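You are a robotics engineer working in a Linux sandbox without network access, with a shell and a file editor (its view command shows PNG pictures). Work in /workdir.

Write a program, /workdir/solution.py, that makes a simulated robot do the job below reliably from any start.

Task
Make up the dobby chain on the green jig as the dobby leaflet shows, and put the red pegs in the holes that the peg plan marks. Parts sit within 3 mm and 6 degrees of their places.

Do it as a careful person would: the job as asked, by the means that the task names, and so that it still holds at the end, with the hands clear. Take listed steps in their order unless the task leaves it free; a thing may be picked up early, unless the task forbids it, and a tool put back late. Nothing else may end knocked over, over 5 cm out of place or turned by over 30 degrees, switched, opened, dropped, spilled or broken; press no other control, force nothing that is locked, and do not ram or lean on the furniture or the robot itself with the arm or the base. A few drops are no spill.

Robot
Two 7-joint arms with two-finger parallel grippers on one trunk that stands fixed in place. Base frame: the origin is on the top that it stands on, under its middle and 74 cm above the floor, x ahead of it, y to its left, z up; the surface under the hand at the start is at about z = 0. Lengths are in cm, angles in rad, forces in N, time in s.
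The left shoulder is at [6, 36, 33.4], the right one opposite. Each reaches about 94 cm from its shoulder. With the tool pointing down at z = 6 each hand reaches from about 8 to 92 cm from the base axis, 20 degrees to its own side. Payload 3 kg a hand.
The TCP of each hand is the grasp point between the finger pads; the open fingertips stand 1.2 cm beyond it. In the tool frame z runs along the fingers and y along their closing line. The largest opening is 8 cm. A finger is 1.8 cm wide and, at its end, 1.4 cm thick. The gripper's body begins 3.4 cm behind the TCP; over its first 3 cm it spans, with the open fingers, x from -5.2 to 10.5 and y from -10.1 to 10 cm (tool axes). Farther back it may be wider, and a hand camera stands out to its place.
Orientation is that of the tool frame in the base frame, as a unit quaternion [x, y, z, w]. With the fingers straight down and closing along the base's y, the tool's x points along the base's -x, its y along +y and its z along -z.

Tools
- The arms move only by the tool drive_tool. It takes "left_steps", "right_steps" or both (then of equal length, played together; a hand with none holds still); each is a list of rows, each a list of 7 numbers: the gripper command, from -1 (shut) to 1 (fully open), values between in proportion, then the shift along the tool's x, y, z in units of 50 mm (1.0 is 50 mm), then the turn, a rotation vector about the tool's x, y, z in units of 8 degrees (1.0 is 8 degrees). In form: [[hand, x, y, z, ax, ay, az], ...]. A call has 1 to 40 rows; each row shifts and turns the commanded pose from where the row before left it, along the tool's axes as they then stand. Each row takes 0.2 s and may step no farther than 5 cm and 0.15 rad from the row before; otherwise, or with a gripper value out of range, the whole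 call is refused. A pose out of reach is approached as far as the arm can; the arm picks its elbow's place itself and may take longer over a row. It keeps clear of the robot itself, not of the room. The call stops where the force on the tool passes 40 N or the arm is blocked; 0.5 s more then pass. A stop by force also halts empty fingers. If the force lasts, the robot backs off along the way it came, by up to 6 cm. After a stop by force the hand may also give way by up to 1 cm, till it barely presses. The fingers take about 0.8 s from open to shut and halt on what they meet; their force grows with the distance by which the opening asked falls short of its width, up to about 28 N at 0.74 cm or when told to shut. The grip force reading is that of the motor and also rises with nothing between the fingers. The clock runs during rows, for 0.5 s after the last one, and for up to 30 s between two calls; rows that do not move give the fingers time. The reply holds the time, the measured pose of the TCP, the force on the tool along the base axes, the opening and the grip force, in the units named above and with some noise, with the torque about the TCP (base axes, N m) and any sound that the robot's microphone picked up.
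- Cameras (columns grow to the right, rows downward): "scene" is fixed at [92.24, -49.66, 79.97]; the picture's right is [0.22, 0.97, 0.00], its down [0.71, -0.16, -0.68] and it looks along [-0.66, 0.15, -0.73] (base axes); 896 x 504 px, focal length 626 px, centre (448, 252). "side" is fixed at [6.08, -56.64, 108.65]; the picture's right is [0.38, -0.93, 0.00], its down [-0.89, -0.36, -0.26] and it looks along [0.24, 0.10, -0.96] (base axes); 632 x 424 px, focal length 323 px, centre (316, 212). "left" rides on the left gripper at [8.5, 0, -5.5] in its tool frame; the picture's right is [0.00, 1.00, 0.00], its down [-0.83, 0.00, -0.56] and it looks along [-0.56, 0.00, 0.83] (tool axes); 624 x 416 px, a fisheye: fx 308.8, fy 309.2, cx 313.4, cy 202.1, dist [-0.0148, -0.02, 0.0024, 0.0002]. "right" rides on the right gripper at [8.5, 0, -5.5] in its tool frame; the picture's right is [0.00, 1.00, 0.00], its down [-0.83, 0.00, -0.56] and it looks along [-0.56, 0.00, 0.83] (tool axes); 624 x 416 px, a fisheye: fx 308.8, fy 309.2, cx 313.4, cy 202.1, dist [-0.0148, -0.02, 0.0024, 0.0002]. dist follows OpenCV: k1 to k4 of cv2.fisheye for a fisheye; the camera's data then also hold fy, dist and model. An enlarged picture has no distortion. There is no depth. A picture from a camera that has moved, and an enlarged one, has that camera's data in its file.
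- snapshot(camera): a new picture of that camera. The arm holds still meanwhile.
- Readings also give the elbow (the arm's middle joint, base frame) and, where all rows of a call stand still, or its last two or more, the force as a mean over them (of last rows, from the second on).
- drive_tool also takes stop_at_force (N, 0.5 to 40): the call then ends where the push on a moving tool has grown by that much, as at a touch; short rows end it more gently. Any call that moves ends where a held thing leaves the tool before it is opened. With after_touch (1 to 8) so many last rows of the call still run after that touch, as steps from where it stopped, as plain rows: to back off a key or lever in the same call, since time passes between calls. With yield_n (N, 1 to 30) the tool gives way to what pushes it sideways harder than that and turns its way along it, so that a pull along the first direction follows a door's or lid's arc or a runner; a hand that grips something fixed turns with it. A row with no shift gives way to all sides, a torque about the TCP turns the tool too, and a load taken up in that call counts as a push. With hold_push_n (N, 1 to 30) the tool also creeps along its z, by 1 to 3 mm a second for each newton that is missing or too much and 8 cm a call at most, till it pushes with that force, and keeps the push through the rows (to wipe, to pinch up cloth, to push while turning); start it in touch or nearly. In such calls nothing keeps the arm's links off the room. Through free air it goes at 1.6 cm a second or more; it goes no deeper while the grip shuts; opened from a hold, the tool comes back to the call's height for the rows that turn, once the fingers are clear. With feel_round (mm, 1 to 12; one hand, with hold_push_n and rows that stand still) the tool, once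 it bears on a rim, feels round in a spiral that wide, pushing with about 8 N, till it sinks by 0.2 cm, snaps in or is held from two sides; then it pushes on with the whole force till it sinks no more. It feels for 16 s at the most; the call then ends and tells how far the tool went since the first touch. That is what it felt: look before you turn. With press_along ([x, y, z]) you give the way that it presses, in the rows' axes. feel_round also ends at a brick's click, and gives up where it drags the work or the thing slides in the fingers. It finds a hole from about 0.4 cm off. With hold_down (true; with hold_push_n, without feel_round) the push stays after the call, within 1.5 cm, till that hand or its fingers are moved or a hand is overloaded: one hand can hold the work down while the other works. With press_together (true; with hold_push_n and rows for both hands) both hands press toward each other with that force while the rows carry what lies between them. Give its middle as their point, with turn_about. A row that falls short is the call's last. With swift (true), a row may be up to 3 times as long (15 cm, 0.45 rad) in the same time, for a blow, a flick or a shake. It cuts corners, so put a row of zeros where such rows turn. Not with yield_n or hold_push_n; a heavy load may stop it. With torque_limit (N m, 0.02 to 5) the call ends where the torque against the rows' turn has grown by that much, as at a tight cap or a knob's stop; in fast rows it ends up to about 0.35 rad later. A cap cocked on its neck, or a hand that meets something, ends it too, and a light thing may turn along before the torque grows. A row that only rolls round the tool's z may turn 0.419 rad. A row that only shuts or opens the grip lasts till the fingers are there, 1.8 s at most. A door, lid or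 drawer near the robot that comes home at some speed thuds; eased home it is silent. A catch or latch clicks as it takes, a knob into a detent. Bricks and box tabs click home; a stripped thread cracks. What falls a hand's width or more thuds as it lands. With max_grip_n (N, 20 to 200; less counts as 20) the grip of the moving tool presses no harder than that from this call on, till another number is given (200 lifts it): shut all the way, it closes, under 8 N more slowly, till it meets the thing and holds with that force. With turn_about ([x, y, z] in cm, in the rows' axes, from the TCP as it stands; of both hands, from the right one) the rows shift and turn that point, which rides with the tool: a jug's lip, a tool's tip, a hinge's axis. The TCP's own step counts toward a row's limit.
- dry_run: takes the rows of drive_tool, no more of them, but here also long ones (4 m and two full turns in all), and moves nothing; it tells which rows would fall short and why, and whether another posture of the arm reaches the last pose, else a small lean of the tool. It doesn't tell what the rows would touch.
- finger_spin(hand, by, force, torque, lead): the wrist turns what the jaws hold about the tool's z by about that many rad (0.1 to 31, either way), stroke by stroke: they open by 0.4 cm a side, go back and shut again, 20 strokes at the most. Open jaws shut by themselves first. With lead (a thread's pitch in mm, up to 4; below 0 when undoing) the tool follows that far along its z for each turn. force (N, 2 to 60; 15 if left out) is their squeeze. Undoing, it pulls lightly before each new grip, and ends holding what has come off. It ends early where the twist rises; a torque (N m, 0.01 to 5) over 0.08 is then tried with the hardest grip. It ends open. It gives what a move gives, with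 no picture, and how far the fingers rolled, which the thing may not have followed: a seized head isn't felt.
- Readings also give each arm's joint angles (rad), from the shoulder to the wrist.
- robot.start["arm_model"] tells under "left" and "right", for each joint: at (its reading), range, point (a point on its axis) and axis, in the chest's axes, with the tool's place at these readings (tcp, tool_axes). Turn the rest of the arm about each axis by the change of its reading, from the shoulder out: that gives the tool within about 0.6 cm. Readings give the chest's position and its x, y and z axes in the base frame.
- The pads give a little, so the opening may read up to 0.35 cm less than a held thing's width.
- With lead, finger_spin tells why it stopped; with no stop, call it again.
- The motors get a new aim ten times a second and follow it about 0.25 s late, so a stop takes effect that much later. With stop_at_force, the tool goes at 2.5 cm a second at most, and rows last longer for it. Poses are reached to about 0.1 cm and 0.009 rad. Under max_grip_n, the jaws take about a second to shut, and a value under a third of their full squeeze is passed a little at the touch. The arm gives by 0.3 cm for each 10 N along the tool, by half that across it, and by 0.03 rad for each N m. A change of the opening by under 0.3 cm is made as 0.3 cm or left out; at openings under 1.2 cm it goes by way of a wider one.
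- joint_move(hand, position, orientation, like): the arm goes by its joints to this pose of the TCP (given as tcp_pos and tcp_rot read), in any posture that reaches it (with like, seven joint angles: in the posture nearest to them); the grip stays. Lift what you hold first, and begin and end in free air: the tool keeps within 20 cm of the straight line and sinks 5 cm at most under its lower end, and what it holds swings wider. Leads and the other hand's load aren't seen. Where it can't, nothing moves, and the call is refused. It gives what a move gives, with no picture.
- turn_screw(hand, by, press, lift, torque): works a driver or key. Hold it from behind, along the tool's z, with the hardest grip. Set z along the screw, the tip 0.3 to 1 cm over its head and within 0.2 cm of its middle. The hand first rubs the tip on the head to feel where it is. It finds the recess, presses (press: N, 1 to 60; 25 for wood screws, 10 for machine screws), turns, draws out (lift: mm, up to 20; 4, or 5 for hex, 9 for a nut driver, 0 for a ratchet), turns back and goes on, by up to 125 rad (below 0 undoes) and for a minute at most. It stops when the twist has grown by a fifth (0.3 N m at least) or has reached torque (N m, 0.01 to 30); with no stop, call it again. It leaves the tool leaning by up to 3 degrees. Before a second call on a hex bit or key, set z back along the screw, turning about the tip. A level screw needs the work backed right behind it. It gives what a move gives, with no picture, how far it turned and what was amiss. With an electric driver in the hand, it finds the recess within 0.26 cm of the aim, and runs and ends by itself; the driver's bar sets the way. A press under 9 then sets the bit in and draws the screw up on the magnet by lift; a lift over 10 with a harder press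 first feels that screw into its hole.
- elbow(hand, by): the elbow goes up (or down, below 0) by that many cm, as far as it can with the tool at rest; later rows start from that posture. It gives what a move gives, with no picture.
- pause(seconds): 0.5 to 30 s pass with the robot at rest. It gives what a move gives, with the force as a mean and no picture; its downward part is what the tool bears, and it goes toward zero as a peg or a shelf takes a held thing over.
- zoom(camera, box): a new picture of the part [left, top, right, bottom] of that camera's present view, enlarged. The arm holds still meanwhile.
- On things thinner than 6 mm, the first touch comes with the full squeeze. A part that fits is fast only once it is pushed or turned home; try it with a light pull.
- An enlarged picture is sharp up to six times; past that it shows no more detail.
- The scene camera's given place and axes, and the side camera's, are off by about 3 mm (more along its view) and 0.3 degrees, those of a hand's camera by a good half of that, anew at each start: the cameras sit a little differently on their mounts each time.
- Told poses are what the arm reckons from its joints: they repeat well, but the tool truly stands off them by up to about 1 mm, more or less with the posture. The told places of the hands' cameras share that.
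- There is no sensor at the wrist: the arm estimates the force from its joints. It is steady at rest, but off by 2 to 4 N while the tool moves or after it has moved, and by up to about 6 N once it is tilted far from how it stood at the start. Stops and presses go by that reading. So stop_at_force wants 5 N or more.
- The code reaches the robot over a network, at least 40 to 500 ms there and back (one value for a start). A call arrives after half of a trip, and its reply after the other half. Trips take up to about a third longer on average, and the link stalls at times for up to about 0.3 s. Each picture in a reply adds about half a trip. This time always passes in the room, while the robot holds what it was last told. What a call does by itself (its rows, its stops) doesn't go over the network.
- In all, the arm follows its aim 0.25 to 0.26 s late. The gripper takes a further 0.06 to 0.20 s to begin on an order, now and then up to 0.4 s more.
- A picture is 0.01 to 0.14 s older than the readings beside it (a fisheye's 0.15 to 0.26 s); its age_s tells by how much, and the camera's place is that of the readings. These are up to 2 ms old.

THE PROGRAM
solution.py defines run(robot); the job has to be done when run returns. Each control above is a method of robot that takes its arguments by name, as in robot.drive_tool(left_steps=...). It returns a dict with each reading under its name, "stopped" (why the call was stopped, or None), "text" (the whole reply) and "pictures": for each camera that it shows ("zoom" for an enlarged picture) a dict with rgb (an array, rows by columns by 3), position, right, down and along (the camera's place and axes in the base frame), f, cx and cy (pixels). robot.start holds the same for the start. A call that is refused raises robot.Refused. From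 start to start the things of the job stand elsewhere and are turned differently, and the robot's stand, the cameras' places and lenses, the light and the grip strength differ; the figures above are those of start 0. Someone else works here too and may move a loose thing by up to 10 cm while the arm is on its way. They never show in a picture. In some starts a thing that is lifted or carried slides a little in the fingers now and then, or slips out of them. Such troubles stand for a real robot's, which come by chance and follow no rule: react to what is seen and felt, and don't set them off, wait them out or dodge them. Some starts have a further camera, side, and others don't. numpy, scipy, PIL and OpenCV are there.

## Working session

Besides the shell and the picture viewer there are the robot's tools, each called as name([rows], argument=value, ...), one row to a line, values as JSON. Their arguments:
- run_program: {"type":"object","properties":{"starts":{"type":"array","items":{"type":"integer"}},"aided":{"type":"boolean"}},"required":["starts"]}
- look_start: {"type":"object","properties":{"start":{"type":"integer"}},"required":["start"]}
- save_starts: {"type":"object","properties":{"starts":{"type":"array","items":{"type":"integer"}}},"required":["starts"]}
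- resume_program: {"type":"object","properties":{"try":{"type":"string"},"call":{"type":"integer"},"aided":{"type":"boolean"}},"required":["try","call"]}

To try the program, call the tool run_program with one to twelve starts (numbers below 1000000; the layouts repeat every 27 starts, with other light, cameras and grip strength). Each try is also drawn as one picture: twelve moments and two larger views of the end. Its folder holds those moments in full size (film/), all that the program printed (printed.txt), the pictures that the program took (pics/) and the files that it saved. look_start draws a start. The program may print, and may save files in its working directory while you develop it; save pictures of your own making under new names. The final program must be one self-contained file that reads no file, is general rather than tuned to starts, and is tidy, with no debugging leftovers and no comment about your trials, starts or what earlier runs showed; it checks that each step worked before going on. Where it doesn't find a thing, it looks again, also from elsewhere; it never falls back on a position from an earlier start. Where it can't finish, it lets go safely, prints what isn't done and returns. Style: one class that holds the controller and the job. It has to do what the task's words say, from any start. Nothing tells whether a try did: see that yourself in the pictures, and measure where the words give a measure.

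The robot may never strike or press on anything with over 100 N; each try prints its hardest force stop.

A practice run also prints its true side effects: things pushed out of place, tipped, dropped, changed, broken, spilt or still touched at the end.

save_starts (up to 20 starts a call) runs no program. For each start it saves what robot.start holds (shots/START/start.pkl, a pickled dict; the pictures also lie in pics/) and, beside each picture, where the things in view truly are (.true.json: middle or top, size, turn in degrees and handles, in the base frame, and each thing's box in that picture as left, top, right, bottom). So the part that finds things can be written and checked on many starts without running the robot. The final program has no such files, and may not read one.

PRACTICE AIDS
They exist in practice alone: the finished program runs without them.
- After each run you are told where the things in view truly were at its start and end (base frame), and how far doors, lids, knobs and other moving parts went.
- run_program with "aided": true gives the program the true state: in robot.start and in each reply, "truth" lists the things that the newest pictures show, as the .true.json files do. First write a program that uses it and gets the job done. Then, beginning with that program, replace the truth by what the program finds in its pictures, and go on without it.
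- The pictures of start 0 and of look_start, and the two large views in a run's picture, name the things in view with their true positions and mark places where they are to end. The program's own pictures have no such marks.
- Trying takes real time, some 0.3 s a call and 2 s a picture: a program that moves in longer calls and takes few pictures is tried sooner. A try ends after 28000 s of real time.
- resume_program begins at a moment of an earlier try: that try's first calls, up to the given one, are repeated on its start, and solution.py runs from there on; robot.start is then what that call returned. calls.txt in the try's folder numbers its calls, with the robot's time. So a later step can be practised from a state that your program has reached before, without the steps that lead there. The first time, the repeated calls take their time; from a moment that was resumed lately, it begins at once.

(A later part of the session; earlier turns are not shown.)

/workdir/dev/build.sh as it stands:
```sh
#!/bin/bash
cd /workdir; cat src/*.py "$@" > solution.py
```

View /workdir/dev/v.png

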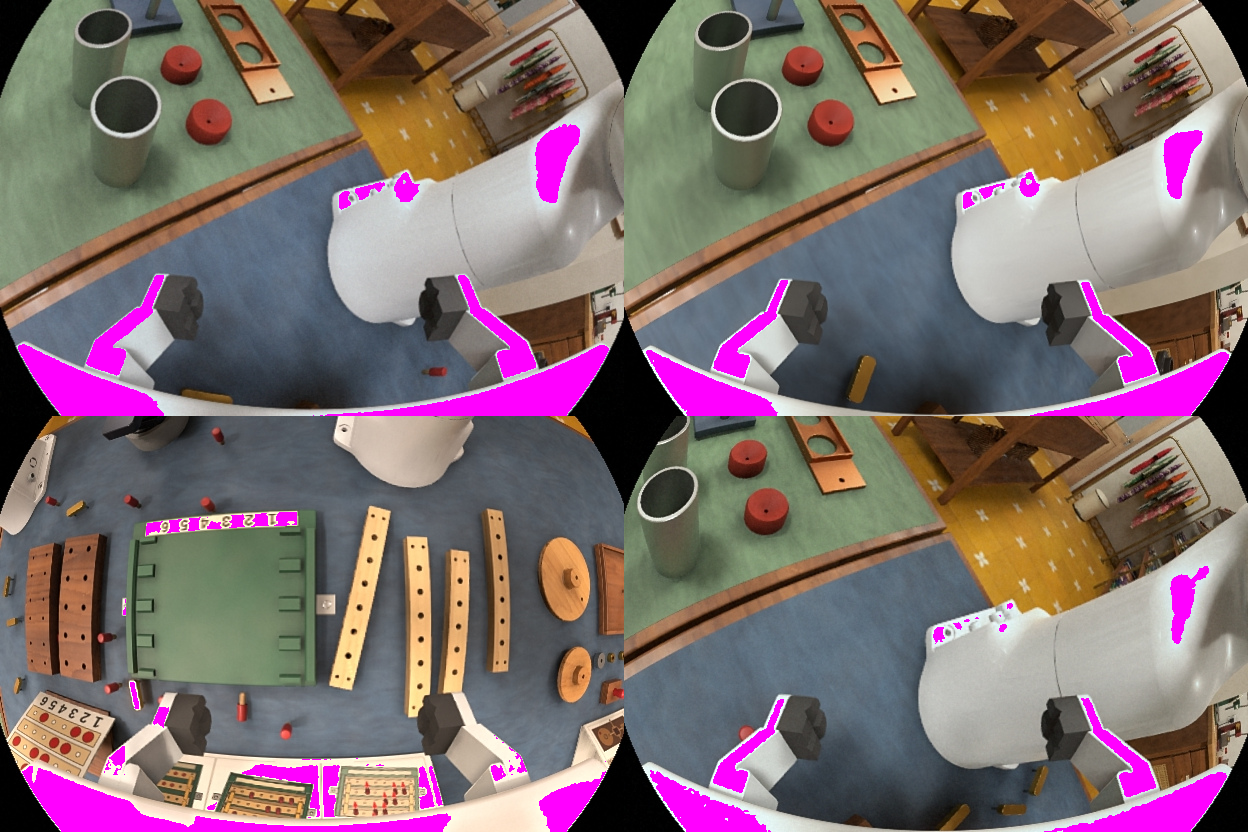

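```bash
cd /workdir && dev/build.sh && cp solution.py dev/plain_047.py && rm -rf dev/src_047 && cp -r src dev/src_047 && python3 -c "import solution; print('ok')" && grep -c -E "DBG|pickle|truth" solution.py; wc -l solution.py
```

```text
ok
0
2249 solution.py
```

run_program(starts=[136,137,138,139,140,141,142,143,144,145,146,147])

```text
start 136: the program ran to its end; ended at 2091 s after 1136 calls; force stops 0; side effects: none; picture: runs/047_start136/film.png
truly, at the start (base frame, cm): dobby lag middle [28.5, 24.2, 0.9], turned 10.0 degrees; dobby lag middle [32.4, 31.6, 0.9], turned 6.0 degrees; dobby lag middle [33.5, 37.2, 0.9], turned 0.0 degrees; dobby lag middle [23.6, 43.2, 0.9], turned -175.0 degrees; brass link middle [19.8, -2.4, 0.6], turned 32.0 degrees; brass link middle [27.0, -37.1, 1.1], turned -58.0 degrees; brass link middle [30.9, -32.5, 1.1], turned -94.0 degrees; brass link middle [31.5, -7.4, 0.6], turned 29.0 degrees; brass link middle [50.9, -24.3, 1.1], turned -41.0 degrees; brass link middle [51.0, -4.8, 1.1], turned 179.0 degrees; dobby peg middle [41.7, -7.8, 0.6], turned -4.0 degrees; dobby peg middle [44.3, 1.0, 1.8], turned -56.0 degrees; dobby peg middle [15.1, 6.9, 1.8], turned 131.0 degrees; dobby peg middle [8.4, -8.8, 1.8], turned 136.0 degrees; dobby peg middle [16.4, -5.6, 1.8], turned 104.0 degrees; dobby peg middle [47.1, 4.7, 1.8], turned -4.0 degrees
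truly, at the end (base frame, cm): dobby lag middle [31.3, 7.0, 2.7], turned 90.0 degrees; dobby lag middle [26.9, 7.0, 2.7], turned -90.0 degrees; dobby lag middle [35.7, 7.0, 2.7], turned -90.0 degrees; dobby lag middle [40.1, 7.0, 2.7], turned 90.0 degrees; brass link middle [29.1, 16.7, 3.4], turned 91.0 degrees; brass link middle [37.9, -2.7, 3.4], turned 89.0 degrees; brass link middle [29.1, -2.6, 3.4], turned -87.0 degrees; brass link middle [33.5, 16.6, 3.4], turned -92.0 degrees; brass link middle [33.5, -2.6, 3.4], turned -91.0 degrees; brass link middle [37.9, 16.6, 3.4], turned 90.0 degrees; dobby peg middle [35.7, 0.0, 4.0], turned 29.0 degrees; dobby peg middle [35.7, 5.6, 4.0], turned -109.0 degrees; dobby peg middle [27.0, 11.2, 4.0], turned 116.0 degrees; dobby peg middle [40.1, 5.5, 4.0], turned -57.0 degrees; dobby peg middle [40.2, 13.9, 4.0], turned 134.0 degrees; dobby peg middle [26.9, 2.8, 4.0], turned -50.0 degrees
Setback: the left hand was stopped on its way.
Setback: a link slipped out of the left hand.
Setback: a link slipped out of the right hand.
The chain is made up and pegged.

start 137: the program ran to its end; ended at 1426 s after 860 calls; force stops 0; side effects: none; picture: runs/047_start137/film.png
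truly, at the start (base frame, cm): dobby lag middle [34.3, 24.9, 0.9], turned 0.0 degrees; dobby lag middle [33.3, 29.9, 0.9], turned 0.0 degrees; dobby lag middle [35.8, 34.6, 0.9], turned -2.0 degrees; dobby lag middle [22.6, 43.3, 0.9], turned -171.0 degrees; brass link middle [36.8, -42.0, 1.1], turned 138.0 degrees; brass link middle [49.7, -19.1, 1.1], turned 1.0 degrees; brass link middle [31.1, -34.7, 1.1], turned 148.0 degrees; brass link middle [6.7, -13.2, 1.1], turned -36.0 degrees; brass link middle [26.0, -39.8, 1.1], turned -21.0 degrees; brass link middle [43.5, -7.4, 1.1], turned 65.0 degrees; dobby peg middle [12.1, -23.0, 1.8], turned 84.0 degrees; dobby peg middle [9.8, 2.4, 1.8], turned 73.0 degrees; dobby peg middle [21.4, 13.1, 1.8], turned -164.0 degrees; dobby peg middle [25.2, -34.2, 1.8], turned 26.0 degrees; dobby peg middle [20.5, -8.6, 1.8], turned 140.0 degrees; dobby peg middle [48.6, 1.0, 1.8], turned -43.0 degrees
truly, at the end (base frame, cm): dobby lag middle [35.7, 7.0, 2.7], turned -90.0 degrees; dobby lag middle [31.3, 7.0, 2.7], turned 90.0 degrees; dobby lag middle [40.1, 7.0, 2.7], turned 90.0 degrees; dobby lag middle [26.9, 7.0, 2.7], turned 90.0 degrees; brass link middle [37.9, -2.6, 3.4], turned 91.0 degrees; brass link middle [29.1, 16.5, 3.4], turned 91.0 degrees; brass link middle [33.5, 16.6, 3.4], turned 90.0 degrees; brass link middle [37.9, 16.5, 3.4], turned 90.0 degrees; brass link middle [29.1, -2.6, 3.4], turned 91.0 degrees; brass link middle [33.5, -2.6, 3.4], turned 91.0 degrees; dobby peg middle [40.1, 5.6, 4.0], turned 159.0 degrees; dobby peg middle [31.3, 11.2, 4.0], turned 43.0 degrees; dobby peg middle [27.0, 11.2, 4.0], turned -179.0 degrees; dobby peg middle [35.7, 5.5, 4.0], turned 71.0 degrees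; dobby peg middle [31.3, 8.4, 4.0], turned 155.0 degrees; dobby peg middle [26.9, 2.8, 4.0], turned -73.0 degrees
Setback: a lag slipped out of the left hand.
The chain is made up and pegged.

start 138: the program ran to its end; ended at 1898 s after 977 calls; force stops 0; side effects: none; picture: runs/047_start138/film.png
truly, at the start (base frame, cm): dobby lag middle [27.5, 29.4, 0.9], turned 167.0 degrees; dobby lag middle [31.2, 36.4, 0.9], turned 1.0 degrees; dobby lag middle [32.5, 41.4, 0.9], turned -3.0 degrees; dobby lag middle [26.3, 48.4, 0.9], turned 0.0 degrees; brass link middle [24.0, -34.8, 1.1], turned -106.0 degrees; brass link middle [13.0, -13.3, 1.1], turned 16.0 degrees; brass link middle [30.7, -31.8, 1.1], turned -173.0 degrees; brass link middle [40.1, 0.5, 1.1], turned -83.0 degrees; brass link middle [42.6, -31.3, 1.1], turned 48.0 degrees; brass link middle [45.1, 4.3, 1.1], turned 176.0 degrees; dobby peg middle [34.2, -15.6, 0.6], turned -78.0 degrees; dobby peg middle [43.2, 20.7, 1.8], turned -147.0 degrees; dobby peg middle [32.6, -3.9, 1.8], turned 19.0 degrees; dobby peg middle [10.3, -20.4, 1.8], turned -2.0 degrees; dobby peg middle [40.9, 15.1, 0.6], turned 85.0 degrees; dobby peg middle [16.3, 11.1, 1.8], turned -14.0 degrees
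truly, at the end (base frame, cm): dobby lag middle [26.3, 12.0, 2.7], turned 90.0 degrees; dobby lag middle [21.9, 12.0, 2.7], turned -90.0 degrees; dobby lag middle [30.7, 12.0, 2.7], turned -90.0 degrees; dobby lag middle [35.1, 12.0, 2.7], turned -90.0 degrees; brass link middle [32.9, 2.4, 3.4], turned -89.0 degrees; brass link middle [32.9, 21.6, 3.4], turned 90.0 degrees; brass link middle [28.5, 21.6, 3.4], turned 91.0 degrees; brass link middle [28.5, 2.4, 3.4], turned -89.0 degrees; brass link middle [24.1, 2.4, 3.4], turned 87.0 degrees; brass link middle [24.1, 21.6, 3.4], turned -93.0 degrees; dobby peg middle [26.3, 13.3, 4.0], turned -99.0 degrees; dobby peg middle [35.1, 19.0, 4.0], turned -162.0 degrees; dobby peg middle [30.7, 4.9, 4.0], turned 5.0 degrees; dobby peg middle [30.7, 10.6, 4.0], turned 58.0 degrees; dobby peg middle [26.4, 16.1, 4.0], turned 162.0 degrees; dobby peg middle [21.8, 16.2, 4.0], turned -13.0 degrees
Setback: the left hand was stopped on its way.
The chain is made up and pegged.

start 139: the program ran to its end; ended at 1628 s after 840 calls; force stops 0; side effects: none; picture: runs/047_start139/film.png
truly, at the start (base frame, cm): dobby lag middle [47.2, -34.9, 0.9], turned 98.0 degrees; dobby lag middle [39.8, -12.3, 0.9], turned 23.0 degrees; dobby lag middle [33.5, -2.8, 0.9], turned 0.0 degrees; dobby lag middle [10.9, -11.2, 0.9], turned 177.0 degrees; brass link middle [24.9, -76.5, 1.1], turned -173.0 degrees; brass link middle [13.8, -54.1, 1.1], turned 86.0 degrees; brass link middle [37.0, -75.6, 1.1], turned -114.0 degrees; brass link middle [18.6, -44.6, 1.1], turned -154.0 degrees; brass link middle [46.5, -74.0, 1.1], turned 137.0 degrees; brass link middle [37.1, -49.0, 1.1], turned 92.0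 degrees; dobby peg middle [13.7, -66.4, 1.8], turned 50.0 degrees; dobby peg middle [25.4, -48.7, 1.8], turned -92.0 degrees; dobby peg middle [17.0, -22.9, 1.8], turned 76.0 degrees; dobby peg middle [20.5, -24.2, 1.8], turned -105.0 degrees; dobby peg middle [46.4, -62.7, 1.8], turned -48.0 degrees; dobby peg middle [30.5, -73.9, 1.8], turned -123.0 degrees
truly, at the end (base frame, cm): dobby lag middle [35.7, -33.0, 2.7], turned 90.0 degrees; dobby lag middle [40.1, -33.0, 2.7], turned 90.0 degrees; dobby lag middle [31.3, -33.0, 2.7], turned -90.0 degrees; dobby lag middle [26.9, -33.0, 2.7], turned -90.0 degrees; brass link middle [33.5, -42.6, 3.4], turned -91.0 degrees; brass link middle [37.9, -23.4, 3.4], turned 89.0 degrees; brass link middle [33.5, -23.4, 3.4], turned -90.0 degrees; brass link middle [38.0, -42.7, 3.4], turned -91.0 degrees; brass link middle [29.1, -23.4, 3.4], turned 91.0 degrees; brass link middle [29.1, -42.6, 3.4], turned 91.0 degrees; dobby peg middle [40.1, -34.4, 4.0], turned 125.0 degrees; dobby peg middle [35.8, -34.4, 4.0], turned 28.0 degrees; dobby peg middle [40.1, -26.1, 4.0], turned 106.0 degrees; dobby peg middle [27.0, -28.9, 4.0], turned -89.0 degrees; dobby peg middle [31.3, -31.6, 4.0], turned -90.0 degrees; dobby peg middle [31.3, -28.8, 4.0], turned -63.0 degrees
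The chain is made up and pegged.

start 140: the program ran to its end; ended at 2078 s after 1186 calls; force stops 0; side effects: none; picture: runs/047_start140/film.png
truly, at the start (base frame, cm): dobby lag middle [36.4, 27.6, 0.9], turned -16.0 degrees; dobby lag middle [29.8, 36.6, 0.9], turned -8.0 degrees; dobby lag middle [33.0, 42.5, 0.9], turned 1.0 degrees; dobby lag middle [24.8, 47.8, 0.9], turned -5.0 degrees; brass link middle [9.7, 1.2, 1.1], turned 0.0 degrees; brass link middle [25.6, -31.8, 1.1], turned -87.0 degrees; brass link middle [44.3, 8.0, 1.1], turned -158.0 degrees; brass link middle [48.5, -10.0, 1.1], turned 150.0 degrees; brass link middle [46.5, -2.3, 1.1], turned 129.0 degrees; brass link middle [18.4, -2.4, 1.1], turned 144.0 degrees; dobby peg middle [39.6, -1.3, 1.8], turned 40.0 degrees; dobby peg middle [5.9, -6.2, 1.8], turned 88.0 degrees; dobby peg middle [26.4, -1.4, 1.8], turned 159.0 degrees; dobby peg middle [5.1, -12.1, 1.8], turned -94.0 degrees; dobby peg middle [15.1, 4.7, 1.8], turned 104.0 degrees; dobby peg middle [12.4, -18.7, 1.8], turned -6.0 degrees
truly, at the end (base frame, cm): dobby lag middle [31.3, 12.0, 2.7], turned -90.0 degrees; dobby lag middle [40.1, 12.0, 2.7], turned -90.0 degrees; dobby lag middle [26.9, 12.1, 2.7], turned -90.0 degrees; dobby lag middle [35.7, 12.0, 2.7], turned -90.0 degrees; brass link middle [37.9, 2.4, 3.4], turned -91.0 degrees; brass link middle [37.9, 21.7, 3.4], turned -90.0 degrees; brass link middle [29.1, 2.4, 3.4], turned 90.0 degrees; brass link middle [29.2, 21.6, 3.4], turned -91.0 degrees; brass link middle [33.5, 2.4, 3.4], turned -90.0 degrees; brass link middle [33.5, 21.6, 3.4], turned 90.0 degrees; dobby peg middle [27.0, 19.0, 4.0], turned 25.0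 degrees; dobby peg middle [35.6, 5.0, 4.0], turned -137.0 degrees; dobby peg middle [26.9, 7.9, 4.0], turned 128.0 degrees; dobby peg middle [40.1, 19.1, 4.0], turned -78.0 degrees; dobby peg middle [31.3, 16.2, 4.0], turned 90.0 degrees; dobby peg middle [40.1, 10.6, 4.0], turned 54.0 degrees
Setback: the left hand was stopped on its way.
Setback: the left arm was stopped on its way.
Setback: a link slipped out of the left hand.
Setback: the left hand was stopped on its way.
The chain is made up and pegged.

start 141: the program ran to its end; ended at 1480 s after 886 calls; force stops 0; side effects: none; picture: runs/047_start141/film.png
truly, at the start (base frame, cm): dobby lag middle [37.1, 24.9, 0.9], turned 8.0 degrees; dobby lag middle [31.9, 31.9, 0.9], turned -1.0 degrees; dobby lag middle [30.7, 38.5, 0.9], turned -3.0 degrees; dobby lag middle [39.9, 44.4, 0.9], turned 4.0 degrees; brass link middle [39.3, -7.7, 0.6], turned -52.0 degrees; brass link middle [35.3, -21.3, 1.1], turned 80.0 degrees; brass link middle [41.1, -33.3, 1.1], turned -92.0 degrees; brass link middle [15.8, 3.0, 1.1], turned 40.0 degrees; brass link middle [31.0, -39.2, 1.1], turned 26.0 degrees; brass link middle [44.9, -0.2, 1.1], turned 160.0 degrees; dobby peg middle [43.7, -6.5, 1.8], turned -9.0 degrees; dobby peg middle [49.7, -24.7, 1.8], turned 64.0 degrees; dobby peg middle [34.3, -7.1, 2.1], turned -144.0 degrees; dobby peg middle [23.6, -34.7, 1.8], turned -10.0 degrees; dobby peg middle [35.0, -38.8, 1.8], turned -58.0 degrees; dobby peg middle [16.9, -6.2, 1.8], turned -141.0 degrees
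truly, at the end (base frame, cm): dobby lag middle [26.9, 7.1, 2.7], turned 90.0 degrees; dobby lag middle [31.3, 7.0, 2.7], turned 90.0 degrees; dobby lag middle [35.7, 7.0, 2.7], turned 90.0 degrees; dobby lag middle [40.1, 7.0, 2.7], turned 90.0 degrees; brass link middle [33.6, 16.6, 3.4], turned 90.0 degrees; brass link middle [29.1, 16.7, 3.4], turned 89.0 degrees; brass link middle [29.1, -2.6, 3.4], turned -92.0 degrees; brass link middle [37.9, 16.6, 3.4], turned 89.0 degrees; brass link middle [33.5, -2.6, 3.4], turned 91.0 degrees; brass link middle [37.8, -2.7, 3.4], turned -90.0 degrees; dobby peg middle [27.0, 14.1, 4.0], turned -68.0 degrees; dobby peg middle [26.9, 11.3, 4.0], turned 109.0 degrees; dobby peg middle [31.4, 11.2, 4.0], turned -174.0 degrees; dobby peg middle [40.1, 5.6, 4.0], turned 66.0 degrees; dobby peg middle [31.3, 8.4, 4.0], turned 2.0 degrees; dobby peg middle [40.1, 14.0, 4.0], turned -110.0 degrees
Setback: a peg is no longer where it was seen.
The chain is made up and pegged.

start 142: the program ran to its end; ended at 1325 s after 819 calls; force stops 0; side effects: none; picture: runs/047_start142/film.png
truly, at the start (base frame, cm): dobby lag middle [33.9, 25.0, 0.9], turned -1.0 degrees; dobby lag middle [38.6, 31.4, 0.9], turned 5.0 degrees; dobby lag middle [33.5, 37.2, 0.9], turned 0.0 degrees; dobby lag middle [26.1, 43.3, 0.9], turned 9.0 degrees; brass link middle [16.0, 0.3, 1.1], turned 127.0 degrees; brass link middle [47.8, -9.5, 1.1], turned 16.0 degrees; brass link middle [37.8, -39.4, 1.1], turned -92.0 degrees; brass link middle [52.9, -34.2, 1.1], turned -7.0 degrees; brass link middle [41.5, -7.4, 1.1], turned 145.0 degrees; brass link middle [29.2, -37.0, 1.1], turned 128.0 degrees; dobby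 peg middle [13.3, -8.7, 1.8], turned 55.0 degrees; dobby peg middle [49.6, -22.1, 1.8], turned -96.0 degrees; dobby peg middle [43.7, 8.5, 1.8], turned -40.0 degrees; dobby peg middle [30.9, -8.1, 1.8], turned 153.0 degrees; dobby peg middle [12.7, -25.3, 0.6], turned -33.0 degrees; dobby peg middle [18.8, -20.8, 1.8], turned -24.0 degrees
truly, at the end (base frame, cm): dobby lag middle [31.3, 7.0, 2.7], turned 90.0 degrees; dobby lag middle [40.1, 7.0, 2.7], turned -90.0 degrees; dobby lag middle [26.9, 7.1, 2.7], turned -90.0 degrees; dobby lag middle [35.7, 7.0, 2.7], turned -90.0 degrees; brass link middle [29.1, 16.6, 3.4], turned -90.0 degrees; brass link middle [37.9, 16.6, 3.4], turned -89.0 degrees; brass link middle [33.6, -2.6, 3.4], turned -91.0 degrees; brass link middle [29.2, -2.6, 3.4], turned 90.0 degrees; brass link middle [37.9, -2.6, 3.4], turned 90.0 degrees; brass link middle [33.5, 16.7, 3.4], turned 89.0 degrees; dobby peg middle [40.1, 5.6, 4.0], turned 85.0 degrees; dobby peg middle [31.3, 8.5, 4.0], turned -51.0 degrees; dobby peg middle [31.4, 11.2, 4.0], turned -27.0 degrees; dobby peg middle [27.0, 2.9, 4.0], turned 167.0 degrees; dobby peg middle [27.0, 11.3, 4.0], turned -3.0 degrees; dobby peg middle [35.7, 5.6, 4.0], turned -9.0 degrees
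The chain is made up and pegged.

start 143: the program ran to its end; ended at 1316 s after 794 calls; force stops 0; side effects: none; picture: runs/047_start143/film.png
truly, at the start (base frame, cm): dobby lag middle [35.8, 25.1, 0.9], turned 1.0 degrees; dobby lag middle [35.3, 32.1, 0.9], turned 1.0 degrees; dobby lag middle [36.2, 36.9, 0.9], turned -1.0 degrees; dobby lag middle [36.9, 45.7, 0.9], turned 5.0 degrees; brass link middle [40.1, -36.7, 1.1], turned -55.0 degrees; brass link middle [16.7, 6.0, 1.1], turned -168.0 degrees; brass link middle [43.0, -21.6, 1.1], turned 85.0 degrees; brass link middle [13.0, -10.4, 1.1], turned 24.0 degrees; brass link middle [12.0, -23.4, 1.1], turned -166.0 degrees; brass link middle [33.5, -37.3, 1.1], turned 98.0 degrees; dobby peg middle [18.8, 14.8, 0.6], turned -92.0 degrees; dobby peg middle [17.0, -18.4, 1.8], turned 57.0 degrees; dobby peg middle [45.0, -1.1, 0.6], turned 83.0 degrees; dobby peg middle [46.1, 7.2, 1.8], turned 137.0 degrees; dobby peg middle [50.0, 1.7, 1.8], turned 5.0 degrees; dobby peg middle [14.9, -28.5, 1.8], turned -140.0 degrees
truly, at the end (base frame, cm): dobby lag middle [26.9, 7.0, 2.7], turned 90.0 degrees; dobby lag middle [35.7, 7.0, 2.7], turned 90.0 degrees; dobby lag middle [31.3, 7.0, 2.7], turned -90.0 degrees; dobby lag middle [40.1, 7.0, 2.7], turned -90.0 degrees; brass link middle [33.5, 16.7, 3.4], turned -89.0 degrees; brass link middle [33.5, -2.6, 3.4], turned 91.0 degrees; brass link middle [29.1, -2.6, 3.4], turned 90.0 degrees; brass link middle [29.1, 16.6, 3.4], turned -91.0 degrees; brass link middle [37.9, -2.6, 3.4], turned -92.0 degrees; brass link middle [37.9, 16.6, 3.4], turned 88.0 degrees; dobby peg middle [26.9, 14.0, 4.0], turned 150.0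 degrees; dobby peg middle [40.1, 14.0, 4.0], turned 103.0 degrees; dobby peg middle [26.9, 11.2, 4.0], turned 35.0 degrees; dobby peg middle [40.1, 5.6, 4.0], turned 137.0 degrees; dobby peg middle [35.6, 5.7, 4.0], turned 50.0 degrees; dobby peg middle [35.6, 0.1, 4.0], turned -139.0 degrees
The chain is made up and pegged.

start 144: the program ran to its end; ended at 1492 s after 901 calls; force stops 0; side effects: none; picture: runs/047_start144/film.png
truly, at the start (base frame, cm): dobby lag middle [22.8, -16.3, 0.9], turned 20.0 degrees; dobby lag middle [37.6, -7.2, 0.9], turned 0.0 degrees; dobby lag middle [33.5, -2.8, 0.9], turned 0.0 degrees; dobby lag middle [31.6, 5.4, 0.9], turned 2.0 degrees; brass link middle [46.1, -40.4, 1.1], turned -19.0 degrees; brass link middle [49.8, -68.8, 1.1], turned -9.0 degrees; brass link middle [31.8, -75.3, 1.1], turned 7.0 degrees; brass link middle [33.5, -49.4, 1.1], turned 54.0 degrees; brass link middle [23.7, -59.6, 1.1], turned 88.0 degrees; brass link middle [44.7, -46.7, 1.1], turned 127.0 degrees; dobby peg middle [13.6, -53.4, 1.8], turned 3.0 degrees; dobby peg middle [13.9, -49.1, 1.8], turned -36.0 degrees; dobby peg middle [35.4, -79.9, 1.8], turned -42.0 degrees; dobby peg middle [28.5, -46.2, 1.8], turned -23.0 degrees; dobby peg middle [49.8, -43.8, 1.8], turned 6.0 degrees; dobby peg middle [25.9, -76.1, 1.8], turned 128.0 degrees
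truly, at the end (base frame, cm): dobby lag middle [26.9, -33.0, 2.7], turned 90.0 degrees; dobby lag middle [31.3, -33.0, 2.7], turned -90.0 degrees; dobby lag middle [40.1, -33.0, 2.7], turned -90.0 degrees; dobby lag middle [35.7, -33.0, 2.7], turned -90.0 degrees; brass link middle [33.4, -42.6, 3.4], turned 90.0 degrees; brass link middle [37.9, -42.6, 3.4], turned 90.0 degrees; brass link middle [37.9, -23.4, 3.4], turned 91.0 degrees; brass link middle [29.1, -23.4, 3.4], turned 90.0 degrees; brass link middle [29.1, -42.6, 3.4], turned -90.0 degrees; brass link middle [33.5, -23.4, 3.4], turned 90.0 degrees; dobby peg middle [40.1, -34.4, 4.0], turned 63.0 degrees; dobby peg middle [31.3, -28.8, 4.0], turned 69.0 degrees; dobby peg middle [35.7, -31.6, 4.0], turned 63.0 degrees; dobby peg middle [40.1, -26.0, 4.0], turned 67.0 degrees; dobby peg middle [26.9, -28.8, 4.0], turned -54.0 degrees; dobby peg middle [27.0, -37.2, 4.0], turned 158.0 degrees
Setback: a link is no longer where it was seen.
The chain is made up and pegged.

start 145: the program ran to its end; ended at 1184 s after 801 calls; force stops 0; side effects: none; picture: runs/047_start145/film.png
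truly, at the start (base frame, cm): dobby lag middle [37.9, 26.4, 0.9], turned 4.0 degrees; dobby lag middle [33.5, 31.6, 0.9], turned 0.0 degrees; dobby lag middle [30.8, 38.4, 0.9], turned -1.0 degrees; dobby lag middle [36.5, 43.3, 0.9], turned 0.0 degrees; brass link middle [46.5, -3.6, 1.1], turned 110.0 degrees; brass link middle [4.7, -19.3, 1.1], turned 157.0 degrees; brass link middle [31.2, -33.8, 1.1], turned -81.0 degrees; brass link middle [52.8, -36.6, 1.1], turned -160.0 degrees; brass link middle [20.5, -0.1, 1.1], turned 136.0 degrees; brass link middle [51.4, -22.7, 1.1], turned -155.0 degrees; dobby peg middle [8.9, -7.5, 1.8], turned 55.0 degrees; dobby peg middle [38.1, -34.5, 1.8], turned -139.0 degrees; dobby peg middle [48.3, 12.3, 1.8], turned 8.0 degrees; dobby peg middle [39.4, -43.2, 1.8], turned -67.0 degrees; dobby peg middle [13.7, 0.7, 1.8], turned -22.0 degrees; dobby peg middle [13.7, 13.0, 1.8], turned -13.0 degrees
truly, at the end (base frame, cm): dobby lag middle [40.1, 7.0, 2.7], turned -90.0 degrees; dobby lag middle [26.9, 7.0, 2.7], turned -90.0 degrees; dobby lag middle [35.7, 7.0, 2.7], turned -90.0 degrees; dobby lag middle [31.3, 7.0, 2.7], turned -90.0 degrees; brass link middle [33.5, -2.6, 3.4], turned 90.0 degrees; brass link middle [29.0, -2.6, 3.4], turned -91.0 degrees; brass link middle [37.9, -2.6, 3.4], turned -90.0 degrees; brass link middle [33.5, 16.6, 3.4], turned -90.0 degrees; brass link middle [37.9, 16.6, 3.4], turned -90.0 degrees; brass link middle [29.1, 16.6, 3.4], turned -91.0 degrees; dobby peg middle [40.1, 14.0, 4.0], turned 130.0 degrees; dobby peg middle [31.3, 8.4, 4.0], turned -79.0 degrees; dobby peg middle [40.1, 5.6, 4.0], turned 23.0 degrees; dobby peg middle [31.3, 11.1, 4.0], turned -7.0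 degrees; dobby peg middle [26.9, 11.2, 4.0], turned -112.0 degrees; dobby peg middle [35.6, 8.4, 4.0], turned -28.0 degrees
The chain is made up and pegged.

start 146: the program ran to its end; ended at 1306 s after 848 calls; force stops 0; side effects: none; picture: runs/047_start146/film.png
truly, at the start (base frame, cm): dobby lag middle [35.8, -23.7, 0.9], turned 5.0 degrees; dobby lag middle [34.1, -18.1, 0.9], turned 2.0 degrees; dobby lag middle [36.9, -12.5, 0.9], turned -2.0 degrees; dobby lag middle [34.2, -6.3, 0.9], turned -177.0 degrees; brass link middle [23.8, -57.2, 1.1], turned -100.0 degrees; brass link middle [45.1, -52.6, 0.6], turned -36.0 degrees; brass link middle [19.9, -56.1, 1.1], turned -97.0 degrees; brass link middle [36.8, -90.9, 1.1], turned -95.0 degrees; brass link middle [12.2, -71.5, 1.1], turned 164.0 degrees; brass link middle [14.5, -80.2, 1.1], turned 102.0 degrees; dobby peg middle [15.0, -49.6, 1.8], turned 158.0 degrees; dobby peg middle [37.1, -57.0, 1.8], turned -93.0 degrees; dobby peg middle [18.8, -31.9, 0.6], turned 87.0 degrees; dobby peg middle [16.7, -59.9, 1.8], turned -165.0 degrees; dobby peg middle [15.6, -65.3, 1.8], turned -179.0 degrees; dobby peg middle [35.8, -70.6, 1.8], turned 171.0 degrees
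truly, at the end (base frame, cm): dobby lag middle [40.1, -43.0, 2.7], turned -90.0 degrees; dobby lag middle [26.9, -43.0, 2.7], turned 90.0 degrees; dobby lag middle [35.7, -43.0, 2.7], turned -90.0 degrees; dobby lag middle [31.3, -43.0, 2.7], turned 90.0 degrees; brass link middle [33.5, -33.4, 3.4], turned -90.0 degrees; brass link middle [29.1, -52.6, 3.4], turned 89.0 degrees; brass link middle [29.1, -33.4, 3.4], turned -91.0 degrees; brass link middle [33.5, -52.6, 3.4], turned -90.0 degrees; brass link middle [37.9, -33.5, 3.4], turned -90.0 degrees; brass link middle [37.9, -52.6, 3.4], turned -90.0 degrees; dobby peg middle [40.2, -36.0, 4.0], turned -112.0 degrees; dobby peg middle [35.7, -44.5, 4.0], turned -18.0 degrees; dobby peg middle [26.9, -36.0, 4.0], turned 64.0 degrees; dobby peg middle [35.7, -50.1, 4.0], turned -180.0 degrees; dobby peg middle [40.2, -44.4, 4.0], turned -113.0 degrees; dobby peg middle [35.6, -41.6, 4.0], turned -174.0 degrees
The chain is made up and pegged.

start 147: the program ran to its end; ended at 2121 s after 1072 calls; force stops 0; side effects: none; picture: runs/047_start147/film.png
truly, at the start (base frame, cm): dobby lag middle [32.3, 20.9, 0.9], turned -3.0 degrees; dobby lag middle [33.5, 26.6, 0.9], turned 2.0 degrees; dobby lag middle [34.0, 32.2, 0.9], turned 5.0 degrees; dobby lag middle [35.2, 39.5, 0.9], turned -3.0 degrees; brass link middle [5.0, -23.0, 1.1], turned -73.0 degrees; brass link middle [49.9, -33.9, 1.1], turned 8.0 degrees; brass link middle [16.8, -29.3, 1.1], turned -90.0 degrees; brass link middle [32.6, -42.0, 1.1], turned 163.0 degrees; brass link middle [8.2, -11.1, 1.1], turned 163.0 degrees; brass link middle [10.5, -23.9, 1.1], turned -139.0 degrees; dobby peg middle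 [48.6, -23.6, 1.8], turned 135.0 degrees; dobby peg middle [36.8, -10.9, 0.6], turned 89.0 degrees; dobby peg middle [18.2, -12.8, 1.8], turned -158.0 degrees; dobby peg middle [26.8, -12.5, 0.6], turned -2.0 degrees; dobby peg middle [44.3, -5.0, 1.8], turned 44.0 degrees; dobby peg middle [45.0, -1.4, 1.8], turned 109.0 degrees
truly, at the end (base frame, cm): dobby lag middle [40.1, 2.0, 2.7], turned -90.0 degrees; dobby lag middle [31.3, 2.0, 2.7], turned 90.0 degrees; dobby lag middle [35.7, 2.0, 2.7], turned -90.0 degrees; dobby lag middle [26.9, 2.0, 2.7], turned -90.0 degrees; brass link middle [29.1, -7.7, 3.4], turned 90.0 degrees; brass link middle [29.1, 11.6, 3.4], turned 90.0 degrees; brass link middle [33.5, -7.6, 3.4], turned 90.0 degrees; brass link middle [37.9, -7.6, 3.4], turned -90.0 degrees; brass link middle [37.9, 11.6, 3.4], turned -90.0 degrees; brass link middle [33.5, 11.6, 3.4], turned 90.0 degrees; dobby peg middle [40.0, 0.6, 4.0], turned 165.0 degrees; dobby peg middle [35.7, 0.6, 4.0], turned 89.0 degrees; dobby peg middle [35.7, 3.4, 4.0], turned -128.0 degrees; dobby peg middle [26.9, 9.0, 4.0], turned 70.0 degrees; dobby peg middle [31.2, 3.3, 4.0], turned 62.0 degrees; dobby peg middle [27.0, 6.2, 4.0], turned 139.0 degrees
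The chain is made up and pegged.
```

```bash
cd /workdir && cat dev/ends.py | head -20 && python3 dev/ends.py 047
```

```text
# ends.py RUN: rectified top views of the jig from the last survey of each try -> dev/v.png
import sys,glob,json,os,re,numpy as np,cv2
sys.path.insert(0,'/workdir')
exec(open('/workdir/src/10_head.py').read()); exec(open('/workdir/src/20_robot.py').read()); exec(open('/workdir/src/30_camera.py').read())
def load(f):
    d=json.load(open(f)); d['rgb']=cv2.imread(f[:-4]+'png'); return make_view(d)
def flat(v,x,y,z,half=14,n=320):
    a=np.linspace(half,-half,n); P=np.stack(np.broadcast_arrays(x+a[:,None],y+a[None,:],z),-1)
    return sample(v.rgb,project(v,P))
tiles=[]
for d in sorted(glob.glob(f'/workdir/runs/{sys.argv[1]}_start{sys.argv[2] if len(sys.argv)>2 else "*"}'),key=lambda s:int(s.split('start')[1])):
    fs=sorted([f for f in glob.glob(d+'/pics/*.json') if re.search(r'_(left|right)\.json',f)],key=lambda f:int(os.path.basename(f).split('_')[0]))[-20:]
    num=lambda f:int(os.path.basename(f).split('_')[0]); fs=[f for f in fs if num(f)>num(fs[-1])-90]
    best=None
    for f in fs[::-1]:
        v=load(f)
        for x,y in [(33.5,yy) for yy in (12,7,2,-3,-23,-33,-43)]+[(28.5,12),(28.5,7)]:
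            aim=v.origin-v.axes[2]*v.origin[2]/v.axes[2,2]
            if np.hypot(aim[0]-x,aim[1]-y)<5.5 and -v.axes[2,2]>0.8:
                im=flat(v,x,y,2.0).astype(int); g=((im[...,1]>im[...,2]+8)&(im[...,1]>im[...,0]+8))
```

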